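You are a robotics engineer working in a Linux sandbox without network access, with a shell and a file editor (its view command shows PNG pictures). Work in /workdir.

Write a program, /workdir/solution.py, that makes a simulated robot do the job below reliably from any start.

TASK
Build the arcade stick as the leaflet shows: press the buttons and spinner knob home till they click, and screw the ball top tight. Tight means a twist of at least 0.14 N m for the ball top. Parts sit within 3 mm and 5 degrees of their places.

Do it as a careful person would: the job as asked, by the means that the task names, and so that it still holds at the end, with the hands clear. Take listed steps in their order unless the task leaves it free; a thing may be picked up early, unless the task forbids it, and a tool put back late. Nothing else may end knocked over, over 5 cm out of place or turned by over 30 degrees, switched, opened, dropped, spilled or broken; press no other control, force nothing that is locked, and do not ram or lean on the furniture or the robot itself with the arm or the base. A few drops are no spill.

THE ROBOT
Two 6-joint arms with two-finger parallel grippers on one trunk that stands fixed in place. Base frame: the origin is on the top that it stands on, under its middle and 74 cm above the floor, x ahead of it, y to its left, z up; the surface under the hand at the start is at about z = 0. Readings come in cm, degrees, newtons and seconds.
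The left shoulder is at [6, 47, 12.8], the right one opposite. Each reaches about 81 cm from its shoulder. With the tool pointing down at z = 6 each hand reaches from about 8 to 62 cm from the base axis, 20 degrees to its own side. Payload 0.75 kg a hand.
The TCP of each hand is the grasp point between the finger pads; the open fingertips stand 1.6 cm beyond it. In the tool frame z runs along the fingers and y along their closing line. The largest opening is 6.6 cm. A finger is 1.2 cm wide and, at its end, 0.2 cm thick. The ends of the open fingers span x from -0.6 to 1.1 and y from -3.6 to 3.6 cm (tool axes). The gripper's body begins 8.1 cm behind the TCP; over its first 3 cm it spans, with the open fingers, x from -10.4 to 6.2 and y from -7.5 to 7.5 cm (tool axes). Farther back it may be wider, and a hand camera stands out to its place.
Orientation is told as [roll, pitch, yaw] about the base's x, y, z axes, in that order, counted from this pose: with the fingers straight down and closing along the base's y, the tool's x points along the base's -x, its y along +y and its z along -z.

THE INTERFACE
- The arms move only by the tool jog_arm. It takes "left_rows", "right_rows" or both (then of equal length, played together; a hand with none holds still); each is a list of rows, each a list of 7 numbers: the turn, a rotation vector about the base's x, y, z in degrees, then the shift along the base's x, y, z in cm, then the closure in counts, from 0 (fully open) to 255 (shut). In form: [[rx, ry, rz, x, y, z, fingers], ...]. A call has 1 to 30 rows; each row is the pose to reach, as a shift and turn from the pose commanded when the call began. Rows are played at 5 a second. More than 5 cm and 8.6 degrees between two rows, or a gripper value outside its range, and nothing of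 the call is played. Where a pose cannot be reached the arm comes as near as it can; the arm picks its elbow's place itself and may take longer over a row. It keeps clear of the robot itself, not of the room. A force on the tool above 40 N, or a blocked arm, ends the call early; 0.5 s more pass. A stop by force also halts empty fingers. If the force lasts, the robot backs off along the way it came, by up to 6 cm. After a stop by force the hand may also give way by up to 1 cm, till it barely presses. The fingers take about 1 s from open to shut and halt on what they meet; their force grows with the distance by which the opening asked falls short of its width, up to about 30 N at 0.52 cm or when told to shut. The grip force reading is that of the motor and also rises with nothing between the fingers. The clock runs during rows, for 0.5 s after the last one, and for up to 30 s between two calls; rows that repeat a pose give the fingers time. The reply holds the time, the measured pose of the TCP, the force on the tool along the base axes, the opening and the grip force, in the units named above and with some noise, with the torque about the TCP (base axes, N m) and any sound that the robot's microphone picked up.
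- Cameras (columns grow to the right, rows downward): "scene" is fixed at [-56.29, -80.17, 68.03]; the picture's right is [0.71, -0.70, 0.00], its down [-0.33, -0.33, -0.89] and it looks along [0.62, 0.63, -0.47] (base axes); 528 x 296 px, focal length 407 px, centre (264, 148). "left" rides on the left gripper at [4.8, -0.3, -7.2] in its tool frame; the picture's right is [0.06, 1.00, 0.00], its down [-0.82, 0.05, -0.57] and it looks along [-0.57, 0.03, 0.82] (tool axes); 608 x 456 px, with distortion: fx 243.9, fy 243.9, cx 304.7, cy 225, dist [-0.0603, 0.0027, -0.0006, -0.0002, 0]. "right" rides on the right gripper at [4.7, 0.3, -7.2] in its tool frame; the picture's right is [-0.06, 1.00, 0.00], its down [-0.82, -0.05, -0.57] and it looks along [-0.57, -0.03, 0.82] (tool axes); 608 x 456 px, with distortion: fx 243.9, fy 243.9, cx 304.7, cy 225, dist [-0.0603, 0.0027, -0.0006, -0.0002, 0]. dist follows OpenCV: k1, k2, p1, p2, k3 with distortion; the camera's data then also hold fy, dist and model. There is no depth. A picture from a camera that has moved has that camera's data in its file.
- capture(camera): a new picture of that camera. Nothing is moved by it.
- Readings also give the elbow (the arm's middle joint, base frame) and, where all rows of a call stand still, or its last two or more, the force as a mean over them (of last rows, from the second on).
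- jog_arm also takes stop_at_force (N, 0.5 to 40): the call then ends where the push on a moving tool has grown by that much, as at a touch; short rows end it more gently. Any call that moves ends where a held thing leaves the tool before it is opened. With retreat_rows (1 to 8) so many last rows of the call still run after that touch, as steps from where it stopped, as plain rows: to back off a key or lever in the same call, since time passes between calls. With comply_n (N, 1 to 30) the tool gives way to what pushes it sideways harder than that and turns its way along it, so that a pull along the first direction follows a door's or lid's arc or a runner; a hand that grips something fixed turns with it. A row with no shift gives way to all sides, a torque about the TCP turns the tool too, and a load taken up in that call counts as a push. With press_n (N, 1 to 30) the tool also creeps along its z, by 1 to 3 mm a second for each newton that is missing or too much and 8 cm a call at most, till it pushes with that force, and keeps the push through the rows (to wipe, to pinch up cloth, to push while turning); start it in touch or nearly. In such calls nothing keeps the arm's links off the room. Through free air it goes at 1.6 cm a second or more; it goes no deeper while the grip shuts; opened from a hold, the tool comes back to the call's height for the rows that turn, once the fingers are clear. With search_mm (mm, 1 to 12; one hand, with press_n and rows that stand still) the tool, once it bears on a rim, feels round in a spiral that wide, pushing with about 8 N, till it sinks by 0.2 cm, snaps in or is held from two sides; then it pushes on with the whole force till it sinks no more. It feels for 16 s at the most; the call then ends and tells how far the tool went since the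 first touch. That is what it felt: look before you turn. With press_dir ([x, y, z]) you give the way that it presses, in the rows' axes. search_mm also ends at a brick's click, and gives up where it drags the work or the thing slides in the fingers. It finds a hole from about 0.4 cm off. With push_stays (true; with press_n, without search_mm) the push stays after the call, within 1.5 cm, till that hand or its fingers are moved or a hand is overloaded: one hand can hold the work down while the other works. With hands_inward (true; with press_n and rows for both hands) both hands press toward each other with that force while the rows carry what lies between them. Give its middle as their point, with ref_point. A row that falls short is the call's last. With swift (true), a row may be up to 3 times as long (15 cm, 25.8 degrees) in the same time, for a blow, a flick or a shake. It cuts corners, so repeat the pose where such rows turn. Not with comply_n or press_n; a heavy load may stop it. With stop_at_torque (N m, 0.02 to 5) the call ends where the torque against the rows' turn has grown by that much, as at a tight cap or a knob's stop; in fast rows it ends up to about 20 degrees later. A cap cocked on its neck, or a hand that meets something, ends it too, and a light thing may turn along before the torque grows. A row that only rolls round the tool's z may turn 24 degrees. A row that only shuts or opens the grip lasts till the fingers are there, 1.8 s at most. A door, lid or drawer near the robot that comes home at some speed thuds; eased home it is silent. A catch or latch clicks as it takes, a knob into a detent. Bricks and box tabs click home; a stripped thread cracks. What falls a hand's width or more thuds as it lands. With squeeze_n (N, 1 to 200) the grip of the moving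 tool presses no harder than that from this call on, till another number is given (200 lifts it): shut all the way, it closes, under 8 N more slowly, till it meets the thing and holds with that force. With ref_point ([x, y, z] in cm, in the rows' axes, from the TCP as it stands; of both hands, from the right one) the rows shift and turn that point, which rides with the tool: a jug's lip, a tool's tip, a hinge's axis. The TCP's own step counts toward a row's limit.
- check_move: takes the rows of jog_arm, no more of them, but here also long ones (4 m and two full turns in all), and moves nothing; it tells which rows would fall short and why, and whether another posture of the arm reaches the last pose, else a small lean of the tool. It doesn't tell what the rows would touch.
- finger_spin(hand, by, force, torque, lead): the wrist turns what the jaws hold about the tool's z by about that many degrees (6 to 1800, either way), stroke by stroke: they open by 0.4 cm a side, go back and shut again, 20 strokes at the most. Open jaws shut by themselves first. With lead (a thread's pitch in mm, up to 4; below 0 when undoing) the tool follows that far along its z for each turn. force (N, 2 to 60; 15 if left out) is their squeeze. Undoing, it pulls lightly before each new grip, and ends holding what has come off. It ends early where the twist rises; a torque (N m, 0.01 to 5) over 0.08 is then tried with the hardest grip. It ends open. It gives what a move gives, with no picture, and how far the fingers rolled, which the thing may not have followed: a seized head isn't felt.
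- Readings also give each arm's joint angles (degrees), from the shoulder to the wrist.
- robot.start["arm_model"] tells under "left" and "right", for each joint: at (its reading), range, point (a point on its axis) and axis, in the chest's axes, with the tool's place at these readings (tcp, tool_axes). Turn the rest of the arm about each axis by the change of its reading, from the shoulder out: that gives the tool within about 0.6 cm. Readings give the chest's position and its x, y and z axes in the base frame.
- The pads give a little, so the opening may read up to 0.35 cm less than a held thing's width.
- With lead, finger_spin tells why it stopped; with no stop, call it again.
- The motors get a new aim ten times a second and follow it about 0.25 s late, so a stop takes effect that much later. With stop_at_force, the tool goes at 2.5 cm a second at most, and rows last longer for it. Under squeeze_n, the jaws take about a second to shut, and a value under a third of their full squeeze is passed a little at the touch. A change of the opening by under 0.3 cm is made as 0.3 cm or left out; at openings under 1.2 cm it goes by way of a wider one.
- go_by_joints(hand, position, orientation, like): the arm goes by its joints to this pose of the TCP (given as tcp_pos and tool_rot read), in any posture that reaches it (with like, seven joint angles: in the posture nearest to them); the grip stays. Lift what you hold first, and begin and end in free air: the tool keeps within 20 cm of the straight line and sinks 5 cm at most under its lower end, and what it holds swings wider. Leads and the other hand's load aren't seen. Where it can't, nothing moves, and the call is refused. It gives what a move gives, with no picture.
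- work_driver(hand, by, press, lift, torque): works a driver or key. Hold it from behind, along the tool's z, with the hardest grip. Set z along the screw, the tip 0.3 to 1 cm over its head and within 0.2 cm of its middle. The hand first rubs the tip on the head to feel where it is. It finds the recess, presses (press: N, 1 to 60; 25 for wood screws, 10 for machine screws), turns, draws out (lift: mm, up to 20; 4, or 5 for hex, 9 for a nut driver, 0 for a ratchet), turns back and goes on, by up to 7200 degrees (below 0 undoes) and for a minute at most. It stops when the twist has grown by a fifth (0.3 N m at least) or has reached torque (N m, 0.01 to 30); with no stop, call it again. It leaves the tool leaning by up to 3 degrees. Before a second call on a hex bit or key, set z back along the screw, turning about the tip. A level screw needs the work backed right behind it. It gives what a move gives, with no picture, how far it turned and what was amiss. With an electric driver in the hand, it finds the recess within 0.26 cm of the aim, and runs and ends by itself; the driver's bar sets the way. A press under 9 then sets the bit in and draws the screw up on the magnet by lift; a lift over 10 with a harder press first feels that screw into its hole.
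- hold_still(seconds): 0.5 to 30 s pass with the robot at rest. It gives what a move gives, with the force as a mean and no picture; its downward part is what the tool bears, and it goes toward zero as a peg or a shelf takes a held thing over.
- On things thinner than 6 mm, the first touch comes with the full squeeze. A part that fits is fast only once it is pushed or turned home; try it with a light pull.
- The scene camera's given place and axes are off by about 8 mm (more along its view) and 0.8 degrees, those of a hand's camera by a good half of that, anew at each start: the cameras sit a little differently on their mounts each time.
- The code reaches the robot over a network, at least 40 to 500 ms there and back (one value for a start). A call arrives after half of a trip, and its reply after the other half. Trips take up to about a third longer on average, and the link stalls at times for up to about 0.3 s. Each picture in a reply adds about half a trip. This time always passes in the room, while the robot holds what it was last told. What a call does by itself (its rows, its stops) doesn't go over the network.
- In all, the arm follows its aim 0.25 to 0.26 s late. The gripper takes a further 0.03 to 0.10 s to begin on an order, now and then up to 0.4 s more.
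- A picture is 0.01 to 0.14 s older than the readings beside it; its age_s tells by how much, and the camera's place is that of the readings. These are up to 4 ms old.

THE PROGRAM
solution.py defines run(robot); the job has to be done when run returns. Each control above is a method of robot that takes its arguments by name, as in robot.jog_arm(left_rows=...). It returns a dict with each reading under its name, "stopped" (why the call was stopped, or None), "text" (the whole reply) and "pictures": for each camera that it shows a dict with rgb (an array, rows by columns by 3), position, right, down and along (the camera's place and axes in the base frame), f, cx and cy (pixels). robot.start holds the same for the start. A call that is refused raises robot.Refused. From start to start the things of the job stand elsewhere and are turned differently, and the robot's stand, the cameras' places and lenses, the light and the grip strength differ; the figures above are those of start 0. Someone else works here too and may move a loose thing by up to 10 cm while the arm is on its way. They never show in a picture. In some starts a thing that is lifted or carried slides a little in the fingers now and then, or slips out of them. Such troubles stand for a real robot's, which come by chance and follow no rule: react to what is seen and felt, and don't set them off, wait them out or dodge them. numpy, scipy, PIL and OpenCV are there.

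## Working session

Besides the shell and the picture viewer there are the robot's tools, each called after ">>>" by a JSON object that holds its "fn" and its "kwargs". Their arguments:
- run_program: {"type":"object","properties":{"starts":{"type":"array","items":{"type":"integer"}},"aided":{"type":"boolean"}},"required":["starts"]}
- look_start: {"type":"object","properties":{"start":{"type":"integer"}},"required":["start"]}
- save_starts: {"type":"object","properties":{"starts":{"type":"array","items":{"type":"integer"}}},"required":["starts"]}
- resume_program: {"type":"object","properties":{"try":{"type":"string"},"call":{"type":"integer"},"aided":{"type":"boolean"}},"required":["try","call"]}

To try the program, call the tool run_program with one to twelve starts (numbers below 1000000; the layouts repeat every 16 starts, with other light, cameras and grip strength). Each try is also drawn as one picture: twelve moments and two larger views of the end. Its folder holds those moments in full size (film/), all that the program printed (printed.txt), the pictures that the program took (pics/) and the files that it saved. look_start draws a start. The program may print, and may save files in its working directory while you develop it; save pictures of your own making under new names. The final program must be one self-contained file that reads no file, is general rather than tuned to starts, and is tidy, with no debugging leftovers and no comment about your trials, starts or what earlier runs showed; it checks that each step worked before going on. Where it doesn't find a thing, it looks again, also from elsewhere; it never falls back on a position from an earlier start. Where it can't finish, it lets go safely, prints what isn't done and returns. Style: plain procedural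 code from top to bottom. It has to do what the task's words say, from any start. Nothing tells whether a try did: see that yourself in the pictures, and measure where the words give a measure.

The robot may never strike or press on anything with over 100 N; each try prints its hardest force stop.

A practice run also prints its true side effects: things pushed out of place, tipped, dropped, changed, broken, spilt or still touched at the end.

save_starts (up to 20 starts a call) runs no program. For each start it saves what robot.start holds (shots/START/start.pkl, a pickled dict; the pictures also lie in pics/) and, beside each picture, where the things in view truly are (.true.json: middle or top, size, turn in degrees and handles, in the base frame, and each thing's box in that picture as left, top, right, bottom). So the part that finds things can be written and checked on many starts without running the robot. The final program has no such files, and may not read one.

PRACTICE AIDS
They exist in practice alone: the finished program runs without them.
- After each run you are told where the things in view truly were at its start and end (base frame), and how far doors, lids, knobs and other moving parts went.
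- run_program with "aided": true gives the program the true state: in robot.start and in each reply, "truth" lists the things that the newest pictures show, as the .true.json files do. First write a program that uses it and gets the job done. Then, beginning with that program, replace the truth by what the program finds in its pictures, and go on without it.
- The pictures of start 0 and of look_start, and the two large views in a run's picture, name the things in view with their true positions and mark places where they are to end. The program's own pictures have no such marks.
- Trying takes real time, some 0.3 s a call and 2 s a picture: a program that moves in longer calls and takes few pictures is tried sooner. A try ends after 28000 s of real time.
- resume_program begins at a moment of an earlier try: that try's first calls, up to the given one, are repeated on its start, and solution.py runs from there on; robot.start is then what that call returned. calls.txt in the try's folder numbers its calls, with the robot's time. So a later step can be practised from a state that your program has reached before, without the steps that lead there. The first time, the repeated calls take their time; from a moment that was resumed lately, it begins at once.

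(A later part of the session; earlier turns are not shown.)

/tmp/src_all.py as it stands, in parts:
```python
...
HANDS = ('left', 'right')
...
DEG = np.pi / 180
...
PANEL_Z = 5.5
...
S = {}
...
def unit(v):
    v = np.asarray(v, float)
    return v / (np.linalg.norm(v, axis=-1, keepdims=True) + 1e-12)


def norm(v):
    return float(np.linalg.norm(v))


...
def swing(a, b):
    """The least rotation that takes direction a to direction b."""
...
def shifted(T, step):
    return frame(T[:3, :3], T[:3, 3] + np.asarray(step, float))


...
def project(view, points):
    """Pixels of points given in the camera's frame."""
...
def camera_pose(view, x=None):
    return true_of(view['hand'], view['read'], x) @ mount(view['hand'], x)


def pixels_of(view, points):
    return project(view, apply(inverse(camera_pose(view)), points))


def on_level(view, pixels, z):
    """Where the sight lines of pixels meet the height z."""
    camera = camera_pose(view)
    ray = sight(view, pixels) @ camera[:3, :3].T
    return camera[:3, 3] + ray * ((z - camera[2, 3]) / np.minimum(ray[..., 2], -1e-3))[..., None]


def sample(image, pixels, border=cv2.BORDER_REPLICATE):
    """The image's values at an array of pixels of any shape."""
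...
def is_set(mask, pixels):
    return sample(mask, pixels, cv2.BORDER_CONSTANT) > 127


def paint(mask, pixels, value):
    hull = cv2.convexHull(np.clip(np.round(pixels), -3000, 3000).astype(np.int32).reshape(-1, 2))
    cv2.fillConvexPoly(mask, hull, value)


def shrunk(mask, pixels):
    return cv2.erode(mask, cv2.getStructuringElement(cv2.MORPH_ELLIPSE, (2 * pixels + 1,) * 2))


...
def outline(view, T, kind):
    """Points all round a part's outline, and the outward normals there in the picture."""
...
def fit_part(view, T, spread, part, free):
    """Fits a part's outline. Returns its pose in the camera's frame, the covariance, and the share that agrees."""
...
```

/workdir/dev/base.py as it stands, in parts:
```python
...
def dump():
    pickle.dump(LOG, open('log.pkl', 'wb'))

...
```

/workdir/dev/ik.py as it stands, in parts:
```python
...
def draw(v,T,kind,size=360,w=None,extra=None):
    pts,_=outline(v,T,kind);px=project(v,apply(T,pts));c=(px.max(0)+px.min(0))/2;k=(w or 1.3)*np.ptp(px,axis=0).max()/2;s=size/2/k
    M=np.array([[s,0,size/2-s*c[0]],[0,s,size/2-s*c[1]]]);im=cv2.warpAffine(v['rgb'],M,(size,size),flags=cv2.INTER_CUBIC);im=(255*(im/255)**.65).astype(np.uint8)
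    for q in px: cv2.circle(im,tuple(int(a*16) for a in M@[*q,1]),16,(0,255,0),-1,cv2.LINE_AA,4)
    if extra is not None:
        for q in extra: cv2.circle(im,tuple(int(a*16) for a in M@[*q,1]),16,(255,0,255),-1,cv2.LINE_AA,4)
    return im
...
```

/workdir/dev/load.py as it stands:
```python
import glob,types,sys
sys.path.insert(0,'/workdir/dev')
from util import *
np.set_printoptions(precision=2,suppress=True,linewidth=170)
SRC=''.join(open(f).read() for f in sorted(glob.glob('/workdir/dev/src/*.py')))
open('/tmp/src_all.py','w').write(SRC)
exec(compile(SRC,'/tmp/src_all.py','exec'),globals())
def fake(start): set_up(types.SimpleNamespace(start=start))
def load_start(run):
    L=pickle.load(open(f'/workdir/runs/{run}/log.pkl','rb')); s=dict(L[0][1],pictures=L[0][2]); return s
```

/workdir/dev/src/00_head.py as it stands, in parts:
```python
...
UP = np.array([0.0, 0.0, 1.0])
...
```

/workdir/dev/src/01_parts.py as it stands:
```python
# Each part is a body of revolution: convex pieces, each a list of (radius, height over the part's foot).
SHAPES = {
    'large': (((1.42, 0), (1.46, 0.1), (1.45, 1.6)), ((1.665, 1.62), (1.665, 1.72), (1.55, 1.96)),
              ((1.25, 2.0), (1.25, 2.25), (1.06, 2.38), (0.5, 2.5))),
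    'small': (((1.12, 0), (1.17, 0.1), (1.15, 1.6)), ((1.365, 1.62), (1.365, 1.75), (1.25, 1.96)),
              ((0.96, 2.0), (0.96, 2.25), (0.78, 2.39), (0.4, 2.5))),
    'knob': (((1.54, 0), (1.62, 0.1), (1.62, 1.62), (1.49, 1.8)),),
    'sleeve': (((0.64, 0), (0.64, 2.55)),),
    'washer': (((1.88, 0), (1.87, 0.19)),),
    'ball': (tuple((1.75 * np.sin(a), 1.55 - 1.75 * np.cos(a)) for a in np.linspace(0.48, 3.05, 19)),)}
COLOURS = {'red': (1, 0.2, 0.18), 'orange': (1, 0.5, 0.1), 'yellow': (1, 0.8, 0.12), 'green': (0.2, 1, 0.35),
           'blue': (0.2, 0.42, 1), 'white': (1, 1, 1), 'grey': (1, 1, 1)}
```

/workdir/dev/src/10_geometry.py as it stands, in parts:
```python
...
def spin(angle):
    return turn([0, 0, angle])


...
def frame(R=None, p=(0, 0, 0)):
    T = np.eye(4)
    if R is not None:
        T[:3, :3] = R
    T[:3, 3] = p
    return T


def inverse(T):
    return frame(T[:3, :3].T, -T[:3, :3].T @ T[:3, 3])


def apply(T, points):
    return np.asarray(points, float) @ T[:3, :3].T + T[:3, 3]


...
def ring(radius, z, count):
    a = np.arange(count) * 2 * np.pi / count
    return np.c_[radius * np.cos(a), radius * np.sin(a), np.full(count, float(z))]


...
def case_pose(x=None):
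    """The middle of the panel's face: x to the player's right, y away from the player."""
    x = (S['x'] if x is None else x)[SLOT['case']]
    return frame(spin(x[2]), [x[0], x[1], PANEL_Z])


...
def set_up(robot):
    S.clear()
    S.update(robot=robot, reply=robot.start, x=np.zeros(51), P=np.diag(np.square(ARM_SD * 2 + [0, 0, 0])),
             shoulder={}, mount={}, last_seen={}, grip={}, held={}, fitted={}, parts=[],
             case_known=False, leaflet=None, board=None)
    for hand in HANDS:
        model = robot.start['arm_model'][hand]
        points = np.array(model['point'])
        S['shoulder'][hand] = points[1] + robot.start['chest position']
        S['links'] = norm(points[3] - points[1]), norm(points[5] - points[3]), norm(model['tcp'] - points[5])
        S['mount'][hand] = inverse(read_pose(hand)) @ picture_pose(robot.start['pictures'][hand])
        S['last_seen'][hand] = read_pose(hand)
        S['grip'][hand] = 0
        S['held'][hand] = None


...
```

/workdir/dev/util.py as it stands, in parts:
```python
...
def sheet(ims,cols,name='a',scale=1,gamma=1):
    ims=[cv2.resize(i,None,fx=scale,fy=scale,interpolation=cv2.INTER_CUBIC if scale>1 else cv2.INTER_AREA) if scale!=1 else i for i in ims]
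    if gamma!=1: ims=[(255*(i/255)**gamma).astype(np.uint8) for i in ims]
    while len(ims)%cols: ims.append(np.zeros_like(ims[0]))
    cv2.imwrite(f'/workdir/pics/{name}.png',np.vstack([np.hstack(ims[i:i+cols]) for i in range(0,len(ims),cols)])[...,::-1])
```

```bash
cd /workdir/dev; cat > src/24_room.py <<'E'


# ---------------------------------------------------------------- the leaflet and the peg board

def grid_of(xs, ys, z):
    return np.stack(np.broadcast_arrays(xs[:, None], ys[None], float(z)), -1)


def box_points(low, high, count=5):
    return np.stack(np.meshgrid(*np.linspace(low, high, count).T), -1).reshape(-1, 3)


def blank_out(view, mask, points):
    """Clears from a mask what a convex body covers in the picture."""
    points = apply(inverse(camera_pose(view)), points)
    ahead = points[:, 2] > 0.4 * np.hypot(points[:, 0], points[:, 1])
    if ahead.sum() > 2:
        paint(mask, project(view, points[ahead]), 0)


def find_leaflet(views):
    """Matches the leaflet's print on all the leaning planes ahead. Returns the match and the middle of its foot."""
    pattern = np.full((300, 420), 1.0, np.float32)
    for shade, corners in LEAFLET_PRINT:
        cv2.fillConvexPoly(pattern, np.int32(np.reshape(corners, (-1, 2)) * 10 + [210, 0]), shade)
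    pattern = cv2.resize(pattern, (42, 30), interpolation=cv2.INTER_AREA)
    up, across = np.meshgrid(np.arange(30) + 0.5, np.arange(-60, 60) + 0.5, indexing='ij')
    face = np.stack([up * np.cos(LEAFLET_LEAN), -across, up * np.sin(LEAFLET_LEAN)], -1)
    shades = [cv2.GaussianBlur(view['image'].mean(-1), (0, 0), 2) for view in views]
    cameras = [inverse(camera_pose(view)) for view in views]
    best = (0, None)
    for yaw in np.arange(-30, 31, 2.5) * DEG:
        for distance in np.arange(32, 72, 0.7):
            T = frame(spin(yaw), spin(yaw) @ [distance, 0, 0])
            pixels = [project(view, apply(camera @ T, face)) for view, camera in zip(views, cameras)]
            seen = np.array([is_set(view['free'], p) for view, p in zip(views, pixels)])
            strip = np.sum(seen * [sample(shade, p) for shade, p in zip(shades, pixels)], 0) / (seen.sum(0) + 1e-3)
            strip[~seen.any(0)] = strip.mean()
            match = cv2.matchTemplate(strip.astype(np.float32), pattern, cv2.TM_CCOEFF_NORMED)[0]
            if match.max() > best[0]:
                best = (match.max(), T @ frame(None, [0, 39 - match.argmax(), 0]))
    return best


def table_mask(view):
    """The part of the picture in which the table top may be seen."""
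    mask = view['free'].copy()
    blank_out(view, mask, apply(case_pose(), box_points([-16.6, -10.4, -PANEL_Z], [16.6, 10.4, 0.2], 9)))
    if S['leaflet'] is not None:
        corners = box_points([-0.7, -22, 0], [20, 22, 27], 9)
        corners[:, 2] = np.minimum(corners[:, 2], (corners[:, 0] + 0.7) * np.tan(LEAFLET_LEAN))
        blank_out(view, mask, apply(S['leaflet'], corners))
    for x, y, radius, height in posts():
        blank_out(view, mask, np.vstack([ring(radius, z, 16) for z in (0, height)]) + [x, y, 0])
    return mask


def posts():
    """The robot's own feet as upright cylinders: x, y, radius and height."""
    return [(0, 0, 4.8, 9)] + [(*S['shoulder'][hand][:2], 9.5, 5) for hand in HANDS]


def balanced(view):
    """The picture's colours in units of the table's colour."""
    if 'balanced' not in view:
        pixels = pixels_of(view, grid_of(np.arange(-5, 62.0), np.arange(-60, 60.0), 0))
        values = sample(view['image'], pixels[is_set(table_mask(view), pixels)])
        values = values[(values.min(1) > 0.6 * values.max(1)) & (values.min(1) > 40)]
        if len(values) > 150:
            S['table colour'][view['hand']] = np.median(values, 0)
        view['balanced'] = (view['image'] / S['table colour'][view['hand']]).astype(np.float32)
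    return view['balanced']


def find_board(views):
    """The middle and the turn of the wooden board that holds the washer, or None."""
    grid = grid_of(np.arange(-8, 68, 0.5), np.arange(-70, 70, 0.5), 1.0)
    wood, looks = np.zeros(grid.shape[:2]), np.zeros(grid.shape[:2])
    for view in views:
        pixels = pixels_of(view, grid)
        seen = is_set(table_mask(view), pixels)
        red, green, blue = sample(balanced(view), pixels).transpose(2, 0, 1)
        wood += seen & (red > 0.4) & (blue < 0.72 * red) & (blue > 0.3 * red) & (green > 0.65 * red)
        looks += seen
    labels, count = ndimage.label(ndimage.binary_opening(wood > 0.4 * looks + 0.1, iterations=2))
    sizes = np.bincount(labels.ravel())[1:]
    if count == 0 or sizes.max() < 100:
        return None
    points = grid[np.isin(labels, 1 + np.flatnonzero(sizes > 0.4 * sizes.max()))][:, :2]
    middle, sides, angle = cv2.minAreaRect(points.astype(np.float32))
    return frame(spin((angle + (90 if sides[0] < sides[1] else 0)) * DEG), [*middle, 0])
E
cat >> src/01_parts.py <<'E'

LEAFLET_LEAN = 60 * DEG
# The leaflet's print in rough: a shade and the corners of its patch, to the right of the middle and up the page.
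LEAFLET_PRINT = ((0.2, (-16, 4.2, -14, 9.1, -4.2, 6.5, -6.2, 1.7)), (0.2, (4.7, 1.7, 15.5, 1.7, 15.5, 8.3, 4.7, 8.3)),
                 (0.2, (-19.7, 21.3, -17.8, 25, -10.6, 23, -12, 19.3)), (0.6, (-19.5, 28, 0.4, 28, 0.4, 30, -19.5, 30)),
                 (0.55, (-10, 18.8, 19.6, 18.8, 19.6, 24.5, -10, 24.5)), (0.7, (-18, 10.5, 20, 10.5, 20, 15, -18, 15)))
E
sed -i "s/case_known=False, leaflet=None, board=None)/case_known=False, leaflet=None, board=None)\n    S['table colour'] = {hand: np.full(3, 140.0) for hand in HANDS}/" src/10_geometry.py
cat > t11.py <<'E'
from ik import *
import time
LAY=pickle.load(open('/tmp/lay.pkl','rb'))
def cached(n):
    V,tr,s=pickle.load(open(f'/tmp/013_start{n}.pkl','rb'));S.clear();S.update(s);S['table colour']={h:np.full(3,140.) for h in HANDS};return V,tr
RUNS=(17,19,20,23,25,26,29,30)
if __name__=='__main__':
  for n in RUNS:
    V,tr=cached(n);t=time.time()
    m,T=find_leaflet([V[i] for i in(2,3,10,11)]);S['leaflet']=T;B=find_board(V);pickle.dump((T,B),open(f'/tmp/room{n}.pkl','wb'))
    yaw=lambda T:round(np.arctan2(T[1,0],T[0,0])/DEG)
    print(n,round(m,2),apply(T,[9.65,0,0])[:2],yaw(T)-90,B[:2,3],yaw(B),[(t['name'][:4],t['centre'][:2],t['yaw']) for t in tr if t['name'][:4] in('leaf','dust')],round(time.time()-t,1))
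E
python t11.py
```

```text
17 0.83 [64.46 -7.3 ] -100 [44.78 21.5 ] 88 [('dust', [44.3, 22.3], -92.0), ('leaf', [64.2, -6.5], -98.0)] 1.7
19 0.81 [48.03  6.84] -95 [28.77 35.  ] 83 [('dust', [28.9, 35.5], -96.0)] 1.6
20 0.81 [60.17 -9.23] -83 [43. 15.] 90 [('dust', [43.2, 15.3], -92.0), ('leaf', [60.3, -9.2], -82.0)] 1.6
23 0.83 [57.88 -1.05] -95 [39.67 38.31] 66 [('dust', [40.4, 38.7], -114.0)] 1.6
25 0.83 [61.85 10.16] -83 [42.89 30.28] 73 [('dust', [43.1, 30.3], -107.0)] 1.6
26 0.83 [61.24 -1.67] -92 [41.51 41.08] 84 [('dust', [42.6, 41.7], -97.0)] 1.6
29 0.84 [66.66 -5.91] -92 [42.16 31.67] 74 [('dust', [41.9, 32.1], -106.0)] 1.6
30 0.85 [64.12 15.81] -88 [31.06 -8.27] 81 [('dust', [37.2, 46.0], -91.0), ('leaf', [63.4, 17.0], -86.0)] 1.7
```

```bash
cd /workdir/dev; cat > t12.py <<'E'
from t11 import *
V,tr=cached(30);S['leaflet'],B=pickle.load(open('/tmp/room30.pkl','rb'))
ims=[]
for i in (0,1,4,7,10,12,13,14,15):
    v=V[i];b=balanced(v);m=table_mask(v);im=np.clip(b*150,0,255);im[m==0]=im[m==0]*.5+[0,0,60];ims.append(im.astype(np.uint8))
sheet(ims,3,scale=.7)
E
python t12.py
```

```text
(no output)
```

View /workdir/pics/a.png

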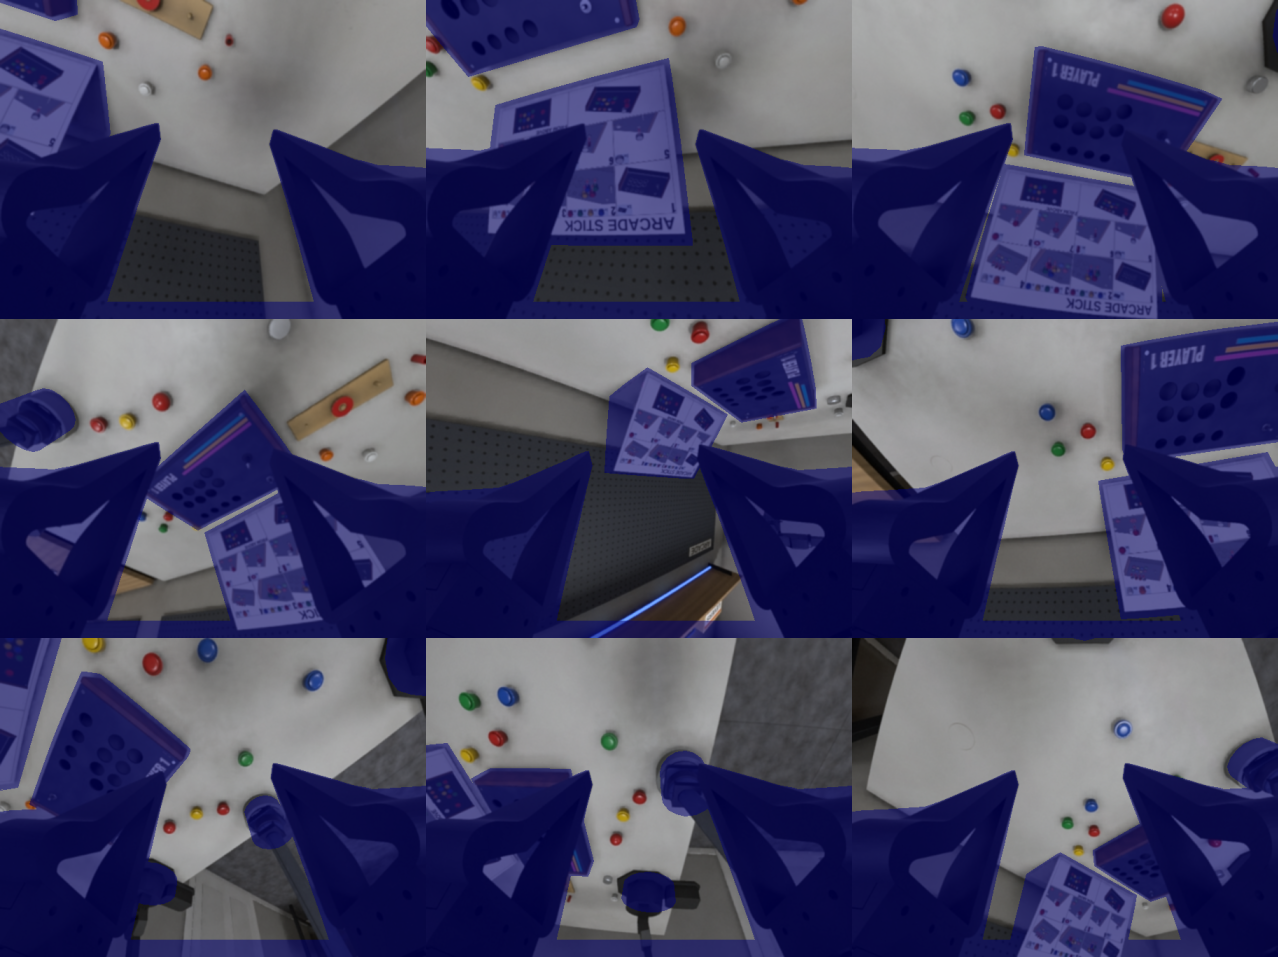

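```bash
cd /workdir/dev; cat > t13.py <<'E'
from t11 import *
import colorsys
rows=[]
for n in RUNS:
    V,tr=cached(n);S['leaflet'],B=pickle.load(open(f'/tmp/room{n}.pkl','rb'))
    for v in V:
        b=balanced(v);m=shrunk(table_mask(v),12);c=camera_pose(v)[:3,3]
        for t in tr:
            if t['size'][0]>5: continue
            p=np.array(t['centre']);px=pixels_of(v,p)
            if norm(p-c)>48 or not is_set(m,px[None])[0]: continue
            q=sample(b,pixels_of(v,box_points(p-[1.6,1.6,0],p+[1.6,1.6,0],16)));sat=1-q.min(1)/q.max(1)
            k=sat>.55
            if k.mean()>.03: rows.append((t['name'][:5],*np.median(q[k],0),k.mean()))
            else: rows.append((t['name'][:5],*q[np.argsort(q.mean(1))[-len(q)//8]],0))
im=np.full((500,1100,3),255,np.uint8)
for nm,r,g,b,k in rows:
    h,s,v=colorsys.rgb_to_hsv(r,g,b);h=(h*360+30)%360
    col={'large':(0,0,255),'small':(255,128,0),'spinn':(0,0,0),'ball ':(255,0,0),'shaft':(255,0,255),'dust ':(0,160,0)}[nm]
    cv2.circle(im,(int(h*3),int(250-s*250)),2,col,-1);cv2.circle(im,(int(h*3),int(500-v*150)),2,col,-1)
for h in range(0,360,15): cv2.putText(im,str(h-30),(h*3,255),0,.35,(0,0,0))
sheet([im],1)
E
python t13.py
```

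```text
(no output)
```

View /workdir/pics/a.png

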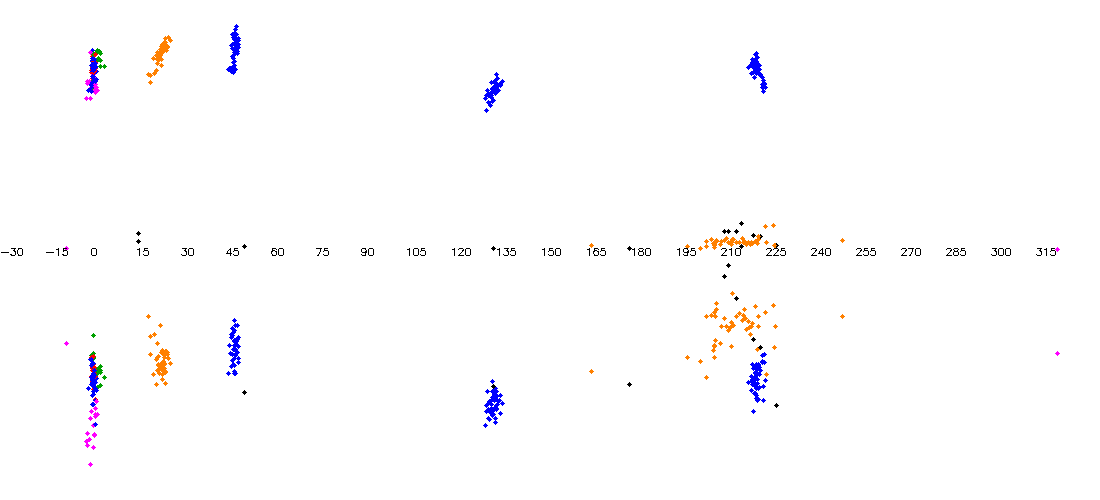

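```bash
cd /workdir/dev; python - <<'E'
s=open('src/24_room.py').read()
a=s.index('def find_board')
s=s[:a]+'''def find_board(views, washer):
    """The pose of the wooden board, whose middle peg holds the washer."""
    def wood(T):
        points = apply(T, box_points([-9, -2, 1], [9, 2, 1], 8))
        total = 0
        for view in views:
            pixels = pixels_of(view, points)
            red, green, blue = sample(balanced(view), pixels).T
            total += np.sum(is_set(view['free'], pixels) & (blue < 0.72 * red) & (green > 0.65 * red))
        return total
    return max((frame(spin(yaw), washer[:3, 3] * [1, 1, 0]) for yaw in np.arange(0, 180, 4) * DEG), key=wood)
'''
open('src/24_room.py','w').write(s)
s=open('src/01_parts.py').read()
s=s.replace("\nLEAFLET_LEAN","""HUES = {'red': (0, 6), 'orange': (22, 6), 'yellow': (45, 5), 'green': (131, 14), 'blue': (218, 12)}
PEG_Z = 2.0

LEAFLET_LEAN""")
open('src/01_parts.py','w').write(s)
s=open('src/00_head.py').read()
s=s.replace("\nS = {}","""STICK, SPINNER = (-9.8, -1.2), (-10.5, 6.6)

# The leaflet's steps in their order: the part, its colour and its place.
STEPS = (('large', 'red', ('far', 0)), ('large', 'yellow', ('far', 1)),
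         ('large', 'green', ('near', 0)), ('large', 'blue', ('near', 1)),
         ('large', 'blue', ('far', 2)), ('large', 'green', ('far', 3)),
         ('large', 'yellow', ('near', 2)), ('large', 'red', ('near', 3)),
         ('small', 'white', ('back', 0)), ('small', 'orange', ('back', 1)),
         ('small', 'orange', ('back', 2)), ('small', 'white', ('back', 3)),
         ('knob', 'grey', 'knob'), ('sleeve', 'red', 'sleeve'), ('washer', 'red', 'washer'), ('ball', 'red', 'ball'))

S = {}""")
open('src/00_head.py','w').write(s)
E
cat > src/26_detect.py <<'E'


# ---------------------------------------------------------------- finding the loose parts

def middle_of(part):
    return apply(part['pose'], [0, 0, SHAPES[part['kind']][-1][-1][1] / 2])


def resting(kind, middle, axis, level):
    """The pose of a part whose middle is over a point and which touches a level."""
    rim = np.vstack(SHAPES[kind])
    axis = unit(axis)
    foot = np.asarray(middle) - axis * rim[-1, 1] / 2
    foot[2] = level - np.min(rim[:, 1] * axis[2] - rim[:, 0] * np.hypot(*axis[:2]))
    return frame(swing(UP, axis), foot)


def colour_map(view, colour):
    """How much each pixel looks like a colour, from 0 to 1."""
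    if colour not in view:
        hue, saturation, value = cv2.split(cv2.cvtColor(balanced(view), cv2.COLOR_RGB2HSV))
        own, width = HUES[colour]
        view[colour] = (np.clip(saturation / 0.7, 0, 1) * np.clip((value - 0.1) / 0.1, 0, 1)
                        * np.clip(2 - np.abs((hue - own + 180) % 360 - 180) / width, 0, 1))
    return view[colour]


def outline_match(view, part, reach):
    """Slides a part's outline over the picture. Returns how well it matches at best, and the shift in pixels."""
    T = inverse(camera_pose(view)) @ part['pose']
    points, normals = outline(view, T, part['kind'])
    shifts = grid_of(*[np.linspace(-reach, reach, 2 * min(int(reach), 9) + 1)] * 2, 0)[..., :2].reshape(-1, 2)
    pixels = project(view, apply(T, points)) + shifts[:, None]
    gap = normals * max(1.3, reach / 9)
    if part['colour'] in HUES:
        layer = colour_map(view, part['colour'])
        step = np.clip((sample(layer, pixels - gap) - sample(layer, pixels + gap)) / 0.6, -1, 1)
    else:
        inner, outer = (sample(balanced(view)[..., 1], pixels + side * gap) for side in (-1, 1))
        step = np.abs(inner - outer) / (inner + outer + 0.1)
        step = np.minimum(step / (step + 0.025) / 0.75, 1)
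    seen = is_set(view['free'], pixels)
    match = np.sum(step * seen, 1) / np.maximum(seen.sum(1), 0.7 * len(points))
    return match.max(), shifts[match.argmax()]


def settle_on(view, part, level, reach):
    """Moves a guessed part, by up to `reach`, to where its outline matches the picture."""
    middle = middle_of(part)
    scale = view['f'] / apply(inverse(camera_pose(view)), middle)[2]
    _, shift = outline_match(view, part, reach * scale)
    pose = shifted(part['pose'], on_level(view, pixels_of(view, middle) + shift, middle[2]) - middle)
    lean = 0.002 if abs(pose[2, 2] - 1) < 1e-6 else 0.2
    doubt = np.diag(np.square([lean, lean, 0.001, 0.2, 0.2, 0.2]))
    doubt[3:, 3:] = pose[:3, :3].T @ np.diag(np.square([0.2, 0.2, 0.15])) @ pose[:3, :3]
    camera = camera_pose(view)
    T, _, share = fit_part(view, inverse(camera) @ pose, doubt, part, view['free'])
    part = dict(part, pose=camera @ T, level=level, scale=scale)
    part['match'] = (outline_match(view, part, 0)[0] + share) / 2
    return part


def identify(view, pixel, colours, level):
    """The part that explains best what the picture shows round a pixel."""
    kinds = sorted({(kind, colour) for kind, colour, _ in STEPS if colour in colours})
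    guesses = [(kind, colour, UP, level) for kind, colour in kinds]
    if level == 0 and 'red' in colours:
        guesses.append(('washer', 'red', UP, PEG_Z))
    fallen = [(kind, colour, axis, level) for kind, colour in kinds if kind not in ('ball', 'washer')
              for axis in (-UP, *ring(1, 0.05, 12))]
    best = None
    for group, handicap in ((guesses, 0), (fallen, 0.06)):
        parts = []
        for kind, colour, axis, under in group:
            part = dict(kind=kind, colour=colour, level=under, pose=resting(kind, [0, 0, 0], axis, under))
            middle = middle_of(part)
            part['pose'] = shifted(part['pose'], on_level(view, pixel, middle[2]) - middle)
            parts.append(part)
        if len(parts) > 5:
            scale = view['f'] / apply(inverse(camera_pose(view)), middle_of(parts[0]))[2]
            parts = sorted(parts, key=lambda part: -outline_match(view, part, 0.6 * scale)[0])[:5]
        for part in parts:
            part = settle_on(view, part, part['level'], 0.6 if part['colour'] in HUES else 1.2)
            part['match'] -= handicap
            if best is None or part['match'] > best['match']:
                best = part
        if best['match'] > 0.85:
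            break
    return best


def seeds(view, mask, level):
    """Pixels at which a part may stand on a level, each with the colours that it may have."""
    camera = camera_pose(view)[:3, 3]
    span = min(1.3 * (camera[2] - level), 40)
    grid = grid_of(*(np.arange(c - span, c + span, 0.25) for c in camera[:2]), level + 1.3)
    pixels = pixels_of(view, grid)
    valid = (is_set(mask, pixels) & (np.linalg.norm((grid - camera)[..., :2], axis=-1) < span)
             & (grid[..., 0] > -12) & (grid[..., 0] < 70) & (np.abs(grid[..., 1]) < 72))
    found, coloured = [], np.zeros(valid.shape, bool)
    for colour in HUES:
        patch = (sample(colour_map(view, colour), pixels) > 0.7) & valid
        coloured |= patch
        patch = ndimage.binary_opening(ndimage.binary_fill_holes(patch), iterations=2 if level else 1)
        labels, count = ndimage.label(patch)
        found += [(pixels[labels == k].mean(0), (colour,)) for k in range(1, count + 1)
                  if 0.5 < np.sum(labels == k) / 16 < 25]
    shade = cv2.GaussianBlur(balanced(view)[..., 1], (0, 0), 0.8)
    bright = (sample(shade, pixels) > (0.6 if level else 0.35)) & (sample(balanced(view), pixels).std(-1) < 0.08)
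    steep = np.hypot(*np.gradient(np.log(shade + 0.05))).astype(np.float32)
    busy = np.clip(sample(steep, pixels) / 0.02 - 0.4, 0, 1) if level == 0 else 1.0
    busy = np.float32(busy * (bright & valid & ~ndimage.binary_dilation(coloured, iterations=4)))
    blob = cv2.GaussianBlur(busy, (0, 0), 4) - cv2.GaussianBlur(busy, (0, 0), 9)
    peaks = (blob == ndimage.maximum_filter(blob, 17)) & (blob > (0.3 if level else 0.13)) & valid
    return found + [(pixel, ('white', 'grey')) for pixel in pixels[peaks]]


def find_parts(view):
    """The loose parts that a picture shows on the table."""
    parts = [identify(view, pixel, colours, 0) for pixel, colours in seeds(view, table_mask(view), 0)]
    return parts
E
cat > t14.py <<'E'
from t11 import *
KIND={'large':'large','small':'small','spinn':'knob','ball ':'ball','shaft':'sleeve','dust ':'washer'}
out=[]
for n in map(int,sys.argv[1:]):
    V,tr=cached(n);S['leaflet'],B=pickle.load(open(f'/tmp/room{n}.pkl','rb'));t0=time.time()
    tr=[t for t in tr if t['size'][0]<5]
    for i,v in enumerate(V):
        for p in find_parts(v):
            m=middle_of(p);t=min(tr,key=lambda t:norm(m[:2]-t['centre'][:2]));d=norm(m[:2]-t['centre'][:2])
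            out.append(dict(n=n,i=i,kind=p['kind'],colour=p['colour'],match=p['match'],true=KIND[t['name'][:5]] if d<2.2 else None,d=d,up=p['pose'][2,2],scale=p['scale'],m=m,tc=tuple(t['centre']),pose=p['pose']))
    print(n,round(time.time()-t0),len(tr),[(t['name'],t['centre']) for t in tr if sum(o['n']==n and o['tc']==tuple(t['centre']) and o['true']==o['kind'] and o['match']>.6 for o in out)<1])
pickle.dump(out,open(f'/tmp/det{sys.argv[1]}.pkl','wb'))
E
export OMP_NUM_THREADS=1 OPENBLAS_NUM_THREADS=1; python t14.py 17 19 20 23 & python t14.py 25 26 29 30; wait
cat > t15.py <<'E'
from ik import *
import collections
out=sum((pickle.load(open(f'/tmp/det{n}.pkl','rb')) for n in(17,25)),[])
G=collections.defaultdict(list)
for o in out: G[(str(o['true']),o['kind'],'plain' if o['colour'] in('white','grey') else 'col',o['up']>.9)].append(o['match'])
for k in sorted(G): print(k,len(G[k]),np.percentile(G[k],[0,10,50,90,100]))
E
python t15.py
```

```text
17 27 16 [('ball top', [29.7, 16.4, 1.6])]
19 36 16 [('ball top', [11.3, 31.6, 1.6])]
20 37 16 [('large arcade button', [20.6, -54.1, 1.2])]
23 29 16 [('ball top', [18.3, 54.3, 1.6])]
25 27 15 []
26 40 16 []
29 34 16 []
30 31 16 [('small arcade button', [17.8, 55.0, 1.2])]
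('None', 'ball', 'col', np.True_) 1 [0.91 0.91 0.91 0.91 0.91]
('None', 'knob', 'plain', np.False_) 207 [0.42 0.51 0.6  0.74 0.83]
('None', 'knob', 'plain', np.True_) 152 [0.38 0.5  0.58 0.68 0.78]
('None', 'large', 'col', np.True_) 1 [0.99 0.99 0.99 0.99 0.99]
('None', 'sleeve', 'col', np.False_) 1 [0.45 0.45 0.45 0.45 0.45]
('None', 'sleeve', 'col', np.True_) 1 [0.52 0.52 0.52 0.52 0.52]
('None', 'small', 'plain', np.False_) 390 [0.21 0.47 0.57 0.67 0.79]
('None', 'small', 'plain', np.True_) 335 [0.2  0.47 0.59 0.68 0.77]
('None', 'washer', 'col', np.True_) 1 [1. 1. 1. 1. 1.]
('ball', 'ball', 'col', np.True_) 5 [0.85 0.87 0.94 0.96 0.96]
('ball', 'knob', 'plain', np.True_) 1 [0.68 0.68 0.68 0.68 0.68]
('ball', 'large', 'col', np.False_) 1 [0.92 0.92 0.92 0.92 0.92]
('ball', 'large', 'col', np.True_) 13 [0.76 0.8  0.88 0.99 1.  ]
('ball', 'sleeve', 'col', np.True_) 1 [0.64 0.64 0.64 0.64 0.64]
('ball', 'small', 'plain', np.False_) 16 [0.59 0.61 0.69 0.74 0.77]
('ball', 'small', 'plain', np.True_) 1 [0.63 0.63 0.63 0.63 0.63]
('ball', 'washer', 'col', np.True_) 5 [0.77 0.78 0.82 0.89 0.92]
('knob', 'knob', 'plain', np.True_) 13 [0.73 0.74 0.9  1.   1.  ]
('knob', 'small', 'plain', np.False_) 4 [0.66 0.69 0.77 0.79 0.79]
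('knob', 'small', 'plain', np.True_) 5 [0.5  0.58 0.72 0.84 0.86]
('large', 'ball', 'col', np.True_) 1 [0.76 0.76 0.76 0.76 0.76]
('large', 'knob', 'plain', np.False_) 9 [0.39 0.54 0.64 0.7  0.73]
('large', 'knob', 'plain', np.True_) 29 [0.45 0.58 0.66 0.79 0.84]
('large', 'large', 'col', np.False_) 32 [0.42 0.49 0.67 0.82 0.85]
('large', 'large', 'col', np.True_) 243 [0.5  0.78 0.88 0.96 1.  ]
('large', 'sleeve', 'col', np.False_) 3 [0.46 0.48 0.55 0.76 0.81]
('large', 'small', 'plain', np.False_) 111 [0.39 0.57 0.65 0.72 0.8 ]
('large', 'small', 'plain', np.True_) 77 [0.51 0.57 0.67 0.74 0.81]
('large', 'washer', 'col', np.True_) 1 [0.61 0.61 0.61 0.61 0.61]
('sleeve', 'knob', 'plain', np.False_) 1 [0.54 0.54 0.54 0.54 0.54]
('sleeve', 'knob', 'plain', np.True_) 2 [0.59 0.6  0.66 0.71 0.73]
('sleeve', 'sleeve', 'col', np.False_) 14 [0.71 0.71 0.81 0.91 0.92]
('sleeve', 'sleeve', 'col', np.True_) 11 [0.59 0.74 0.88 0.94 0.94]
('sleeve', 'small', 'plain', np.False_) 8 [0.5  0.55 0.59 0.63 0.64]
('sleeve', 'small', 'plain', np.True_) 2 [0.64 0.65 0.68 0.71 0.72]
('small', 'knob', 'plain', np.True_) 5 [0.64 0.67 0.75 0.8  0.81]
('small', 'small', 'col', np.False_) 4 [0.56 0.59 0.71 0.8  0.81]
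('small', 'small', 'col', np.True_) 59 [0.58 0.78 0.92 0.97 1.  ]
('small', 'small', 'plain', np.False_) 39 [0.49 0.62 0.69 0.82 0.87]
('small', 'small', 'plain', np.True_) 52 [0.51 0.68 0.86 0.93 0.98]
('washer', 'knob', 'plain', np.False_) 4 [0.51 0.53 0.59 0.62 0.62]
('washer', 'large', 'col', np.False_) 1 [0.73 0.73 0.73 0.73 0.73]
('washer', 'large', 'col', np.True_) 1 [0.66 0.66 0.66 0.66 0.66]
('washer', 'small', 'col', np.False_) 1 [0.32 0.32 0.32 0.32 0.32]
('washer', 'small', 'col', np.True_) 1 [0.37 0.37 0.37 0.37 0.37]
('washer', 'small', 'plain', np.False_) 2 [0.51 0.53 0.6  0.67 0.68]
('washer', 'small', 'plain', np.True_) 1 [0.54 0.54 0.54 0.54 0.54]
('washer', 'washer', 'col', np.True_) 25 [0.82 0.9  1.   1.   1.  ]
```

```bash
cd /workdir/dev; cat > t16.py <<'E'
from t11 import *
import random
random.seed(1)
C={}
for n in RUNS:
    V,tr=cached(n);S['leaflet'],B=pickle.load(open(f'/tmp/room{n}.pkl','rb'))
    for v in V:
        b=balanced(v);m=shrunk(table_mask(v),12);c=camera_pose(v)[:3,3]
        for t in tr:
            if t['size'][0]>5: continue
            p=np.array(t['centre']);px=pixels_of(v,p)
            if norm(p-c)>52 or not is_set(m,px[None])[0] or min(px)<15 or px[0]>590: continue
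            crop=cv2.getRectSubPix(b,(48,48),tuple(px));k=t['name'][:5]
            sat=(1-crop.min(2)/crop.max(2)>.55)[16:32,16:32].mean();red=colour_map(v,'red')[int(px[1])-6:int(px[1])+6,int(px[0])-6:int(px[0])+6].mean()
            if k=='small' and sat>.05 or k=='large' and red<.3: continue
            C.setdefault(k,[]).append(cv2.resize(np.clip(crop*170,0,255).astype(np.uint8),(120,120),interpolation=cv2.INTER_CUBIC))
ims=[]
for k in('small','small','spinn','ball ','large','shaft'): ims+=random.sample(C[k],12)
sheet(ims,12)
E
python t16.py
```

```text
Traceback (most recent call last):
  File "/workdir/dev/t16.py", line 18, in <module>
    for k in('small','small','spinn','ball ','large','shaft'): ims+=random.sample(C[k],12)
                                                                    ~~~~~~~~~~~~~^^^^^^^^^
ValueError: Sample larger than population or is negative
```

View /workdir/pics/a.png

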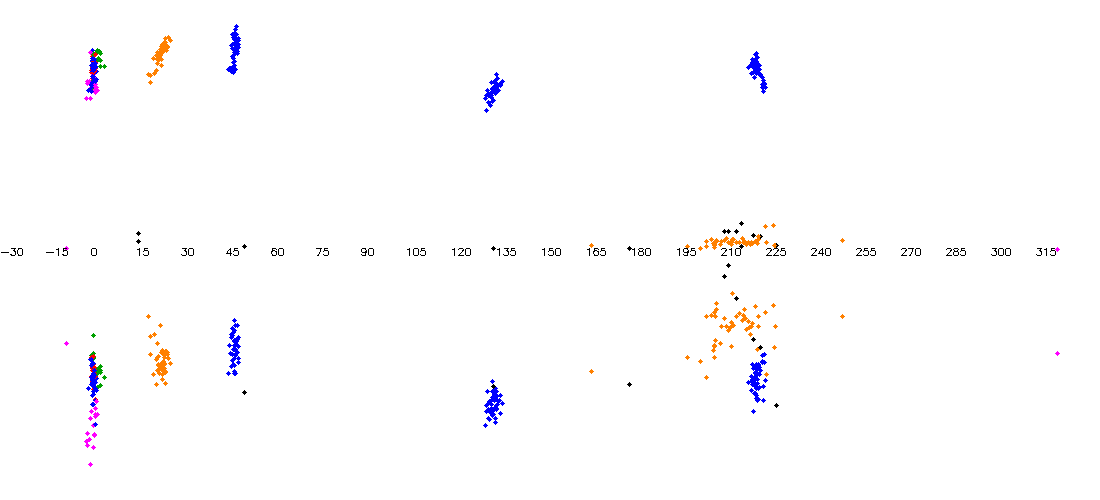

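```bash
cd /workdir/dev; sed -i 's/ims+=random.sample(C\[k\],12)/ims+=random.sample(C[k]*(1+11\/\/len(C[k])),12)/; s/norm(p-c)>52/norm(p-c)>58/; s/shrunk(table_mask(v),12)/shrunk(table_mask(v),5)/' t16.py; python t16.py
```

```text
(no output)
```

View /workdir/pics/a.png

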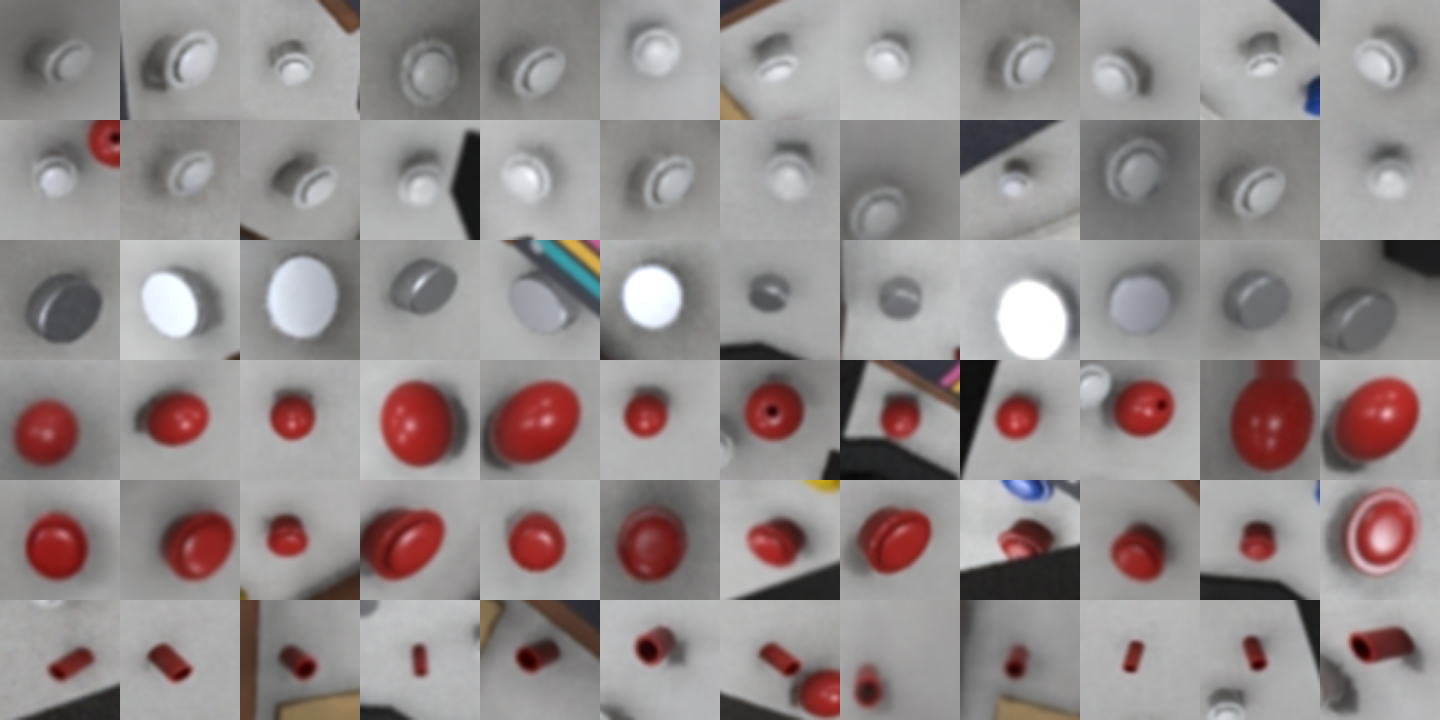

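```bash
cd /workdir/dev; python - <<'E'
s=open('src/26_detect.py').read()
s=s.replace('''        inner, outer = (sample(balanced(view)[..., 1], pixels + side * gap) for side in (-1, 1))
        step = np.abs(inner - outer) / (inner + outer + 0.1)
        step = np.minimum(step / (step + 0.025) / 0.75, 1)
''','''        inner, outer, beyond = (np.log(sample(balanced(view)[..., 1], pixels + k * gap) + 0.1) for k in (-1, 1, 3))
        step = np.clip((np.abs(inner - outer) - np.abs(outer - beyond)) / 0.05, -0.5, 1)
''')
s=s.replace('''    part['match'] = (outline_match(view, part, 0)[0] + share) / 2
    return part
''','''    part['match'] = 0.75 * outline_match(view, part, 0)[0] + 0.25 * share + 0.12 * (crease(view, part) - 1)
    return part


def crease(view, part):
    """How clearly the dark wall of a button's plunger shows, from 0 to 1. Where none is due, it is 0.6."""
    eye = apply(inverse(part['pose']), camera_pose(view)[:3, 3])
    if part['kind'] not in ('large', 'small') or eye[2] < 0.5 * norm(eye):
        return 0.6
    radius = SHAPES[part['kind']][2][0][0]
    facing = ring(1, 0, 24) @ eye > 0
    top, wall, flange = (sample(balanced(view).max(-1), pixels_of(view, apply(part['pose'], ring(r, z, 24)[facing])))
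                         for r, z in ((radius - 0.25, 2.4), (radius + 0.02, 2.07), (radius + 0.28, 1.96)))
    return np.clip(np.mean(1 - 2 * wall / (top + flange)) / 0.06, 0, 1)
''')
s=s.replace("        if best['match'] > 0.85:\n","        if best['match'] > 0.85 or best['scale'] < 11:\n")
s=s.replace('''    return parts
''','''    return [part for part in parts if part['colour'] in HUES or is_plain(view, part)]


def is_plain(view, part):
    """Whether the picture is colourless and bright enough inside a part's outline."""
    inside = np.vstack([ring(0.9 * r, z, 12) for r, z in np.vstack(SHAPES[part['kind']])])
    values = sample(balanced(view), pixels_of(view, apply(part['pose'], inside)))
    return np.mean((values.min(1) > 0.7 * values.max(1)) & (values.max(1) > 0.25)) > 0.9
''')
open('src/26_detect.py','w').write(s)
E
export OMP_NUM_THREADS=1 OPENBLAS_NUM_THREADS=1; python t14.py 17 19 20 23 & python t14.py 25 26 29 30; wait; python t15.py
```

```text
17 13 16 []
19 16 16 []
20 18 16 [('large arcade button', [20.6, -54.1, 1.2])]
23 15 16 [('spinner knob', [19.6, 30.1, 0.9]), ('ball top', [18.3, 54.3, 1.6])]
25 14 15 [('spinner knob', [17.3, 38.9, 0.9])]
26 20 16 []
29 16 16 []
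30 17 16 [('small arcade button', [17.8, 55.0, 1.2])]
('None', 'ball', 'col', np.True_) 1 [0.9 0.9 0.9 0.9 0.9]
('None', 'knob', 'plain', np.True_) 313 [0.09 0.22 0.31 0.43 0.56]
('None', 'large', 'col', np.True_) 1 [0.87 0.87 0.87 0.87 0.87]
('None', 'sleeve', 'col', np.True_) 1 [0.49 0.49 0.49 0.49 0.49]
('None', 'small', 'plain', np.True_) 269 [0.17 0.23 0.34 0.46 0.58]
('None', 'washer', 'col', np.True_) 1 [0.95 0.95 0.95 0.95 0.95]
('ball', 'ball', 'col', np.True_) 12 [0.7  0.74 0.85 0.93 0.93]
('ball', 'large', 'col', np.True_) 8 [0.76 0.76 0.82 0.86 0.87]
('ball', 'sleeve', 'col', np.True_) 1 [0.57 0.57 0.57 0.57 0.57]
('ball', 'washer', 'col', np.True_) 4 [0.76 0.77 0.82 0.88 0.89]
('knob', 'knob', 'plain', np.True_) 16 [0.3  0.39 0.72 0.93 0.95]
('knob', 'small', 'plain', np.True_) 6 [0.31 0.38 0.51 0.57 0.58]
('large', 'ball', 'col', np.True_) 3 [0.39 0.39 0.43 0.57 0.6 ]
('large', 'knob', 'plain', np.True_) 2 [0.26 0.27 0.3  0.32 0.33]
('large', 'large', 'col', np.True_) 273 [0.08 0.6  0.85 0.95 1.  ]
('large', 'sleeve', 'col', np.True_) 2 [0.46 0.48 0.6  0.71 0.74]
('large', 'small', 'plain', np.True_) 2 [0.23 0.23 0.25 0.26 0.26]
('large', 'washer', 'col', np.True_) 2 [0.3  0.3  0.32 0.33 0.34]
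('sleeve', 'knob', 'plain', np.True_) 1 [0.45 0.45 0.45 0.45 0.45]
('sleeve', 'sleeve', 'col', np.True_) 25 [0.52 0.6  0.78 0.89 0.91]
('sleeve', 'small', 'plain', np.True_) 1 [0.53 0.53 0.53 0.53 0.53]
('small', 'knob', 'plain', np.True_) 10 [0.46 0.48 0.58 0.67 0.67]
('small', 'small', 'col', np.True_) 63 [0.4  0.74 0.93 0.98 1.  ]
('small', 'small', 'plain', np.True_) 54 [0.23 0.52 0.77 0.91 0.97]
('washer', 'large', 'col', np.True_) 1 [0.52 0.52 0.52 0.52 0.52]
('washer', 'sleeve', 'col', np.True_) 1 [0.11 0.11 0.11 0.11 0.11]
('washer', 'small', 'col', np.True_) 2 [0.18 0.19 0.23 0.28 0.29]
('washer', 'washer', 'col', np.True_) 26 [0.66 0.8  0.95 0.95 0.95]
```

```bash
cd /workdir/dev; cat > t17.py <<'E'
from t11 import *
out=sum((pickle.load(open(f'/tmp/det{n}.pkl','rb')) for n in(17,25)),[])
pl=[o for o in out if o['colour'] in('white','grey')]
sel=sorted([o for o in pl if o['true'] is None],key=lambda o:-o['match'])[:12]+[o for o in pl if o['true'] is None][::48][:12]+sorted([o for o in pl if o['true']=='knob'],key=lambda o:o['match'])[:12]+sorted([o for o in pl if o['true']=='small'],key=lambda o:o['match'])[:24:2]
ims={}
for n in RUNS:
    V,tr=cached(n)
    for k,o in enumerate(sel):
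        if o['n']==n:
            v=V[o['i']];im=draw(v,inverse(camera_pose(v))@o['pose'],o['kind'],120,2.2);cv2.putText(im,'%s %.2f %.0f'%(o['kind'],o['match'],o['scale']),(2,12),0,.4,(255,255,0));ims[k]=im
sheet([ims[k] for k in sorted(ims)],12)
E
python t17.py
```

```text
(no output)
```

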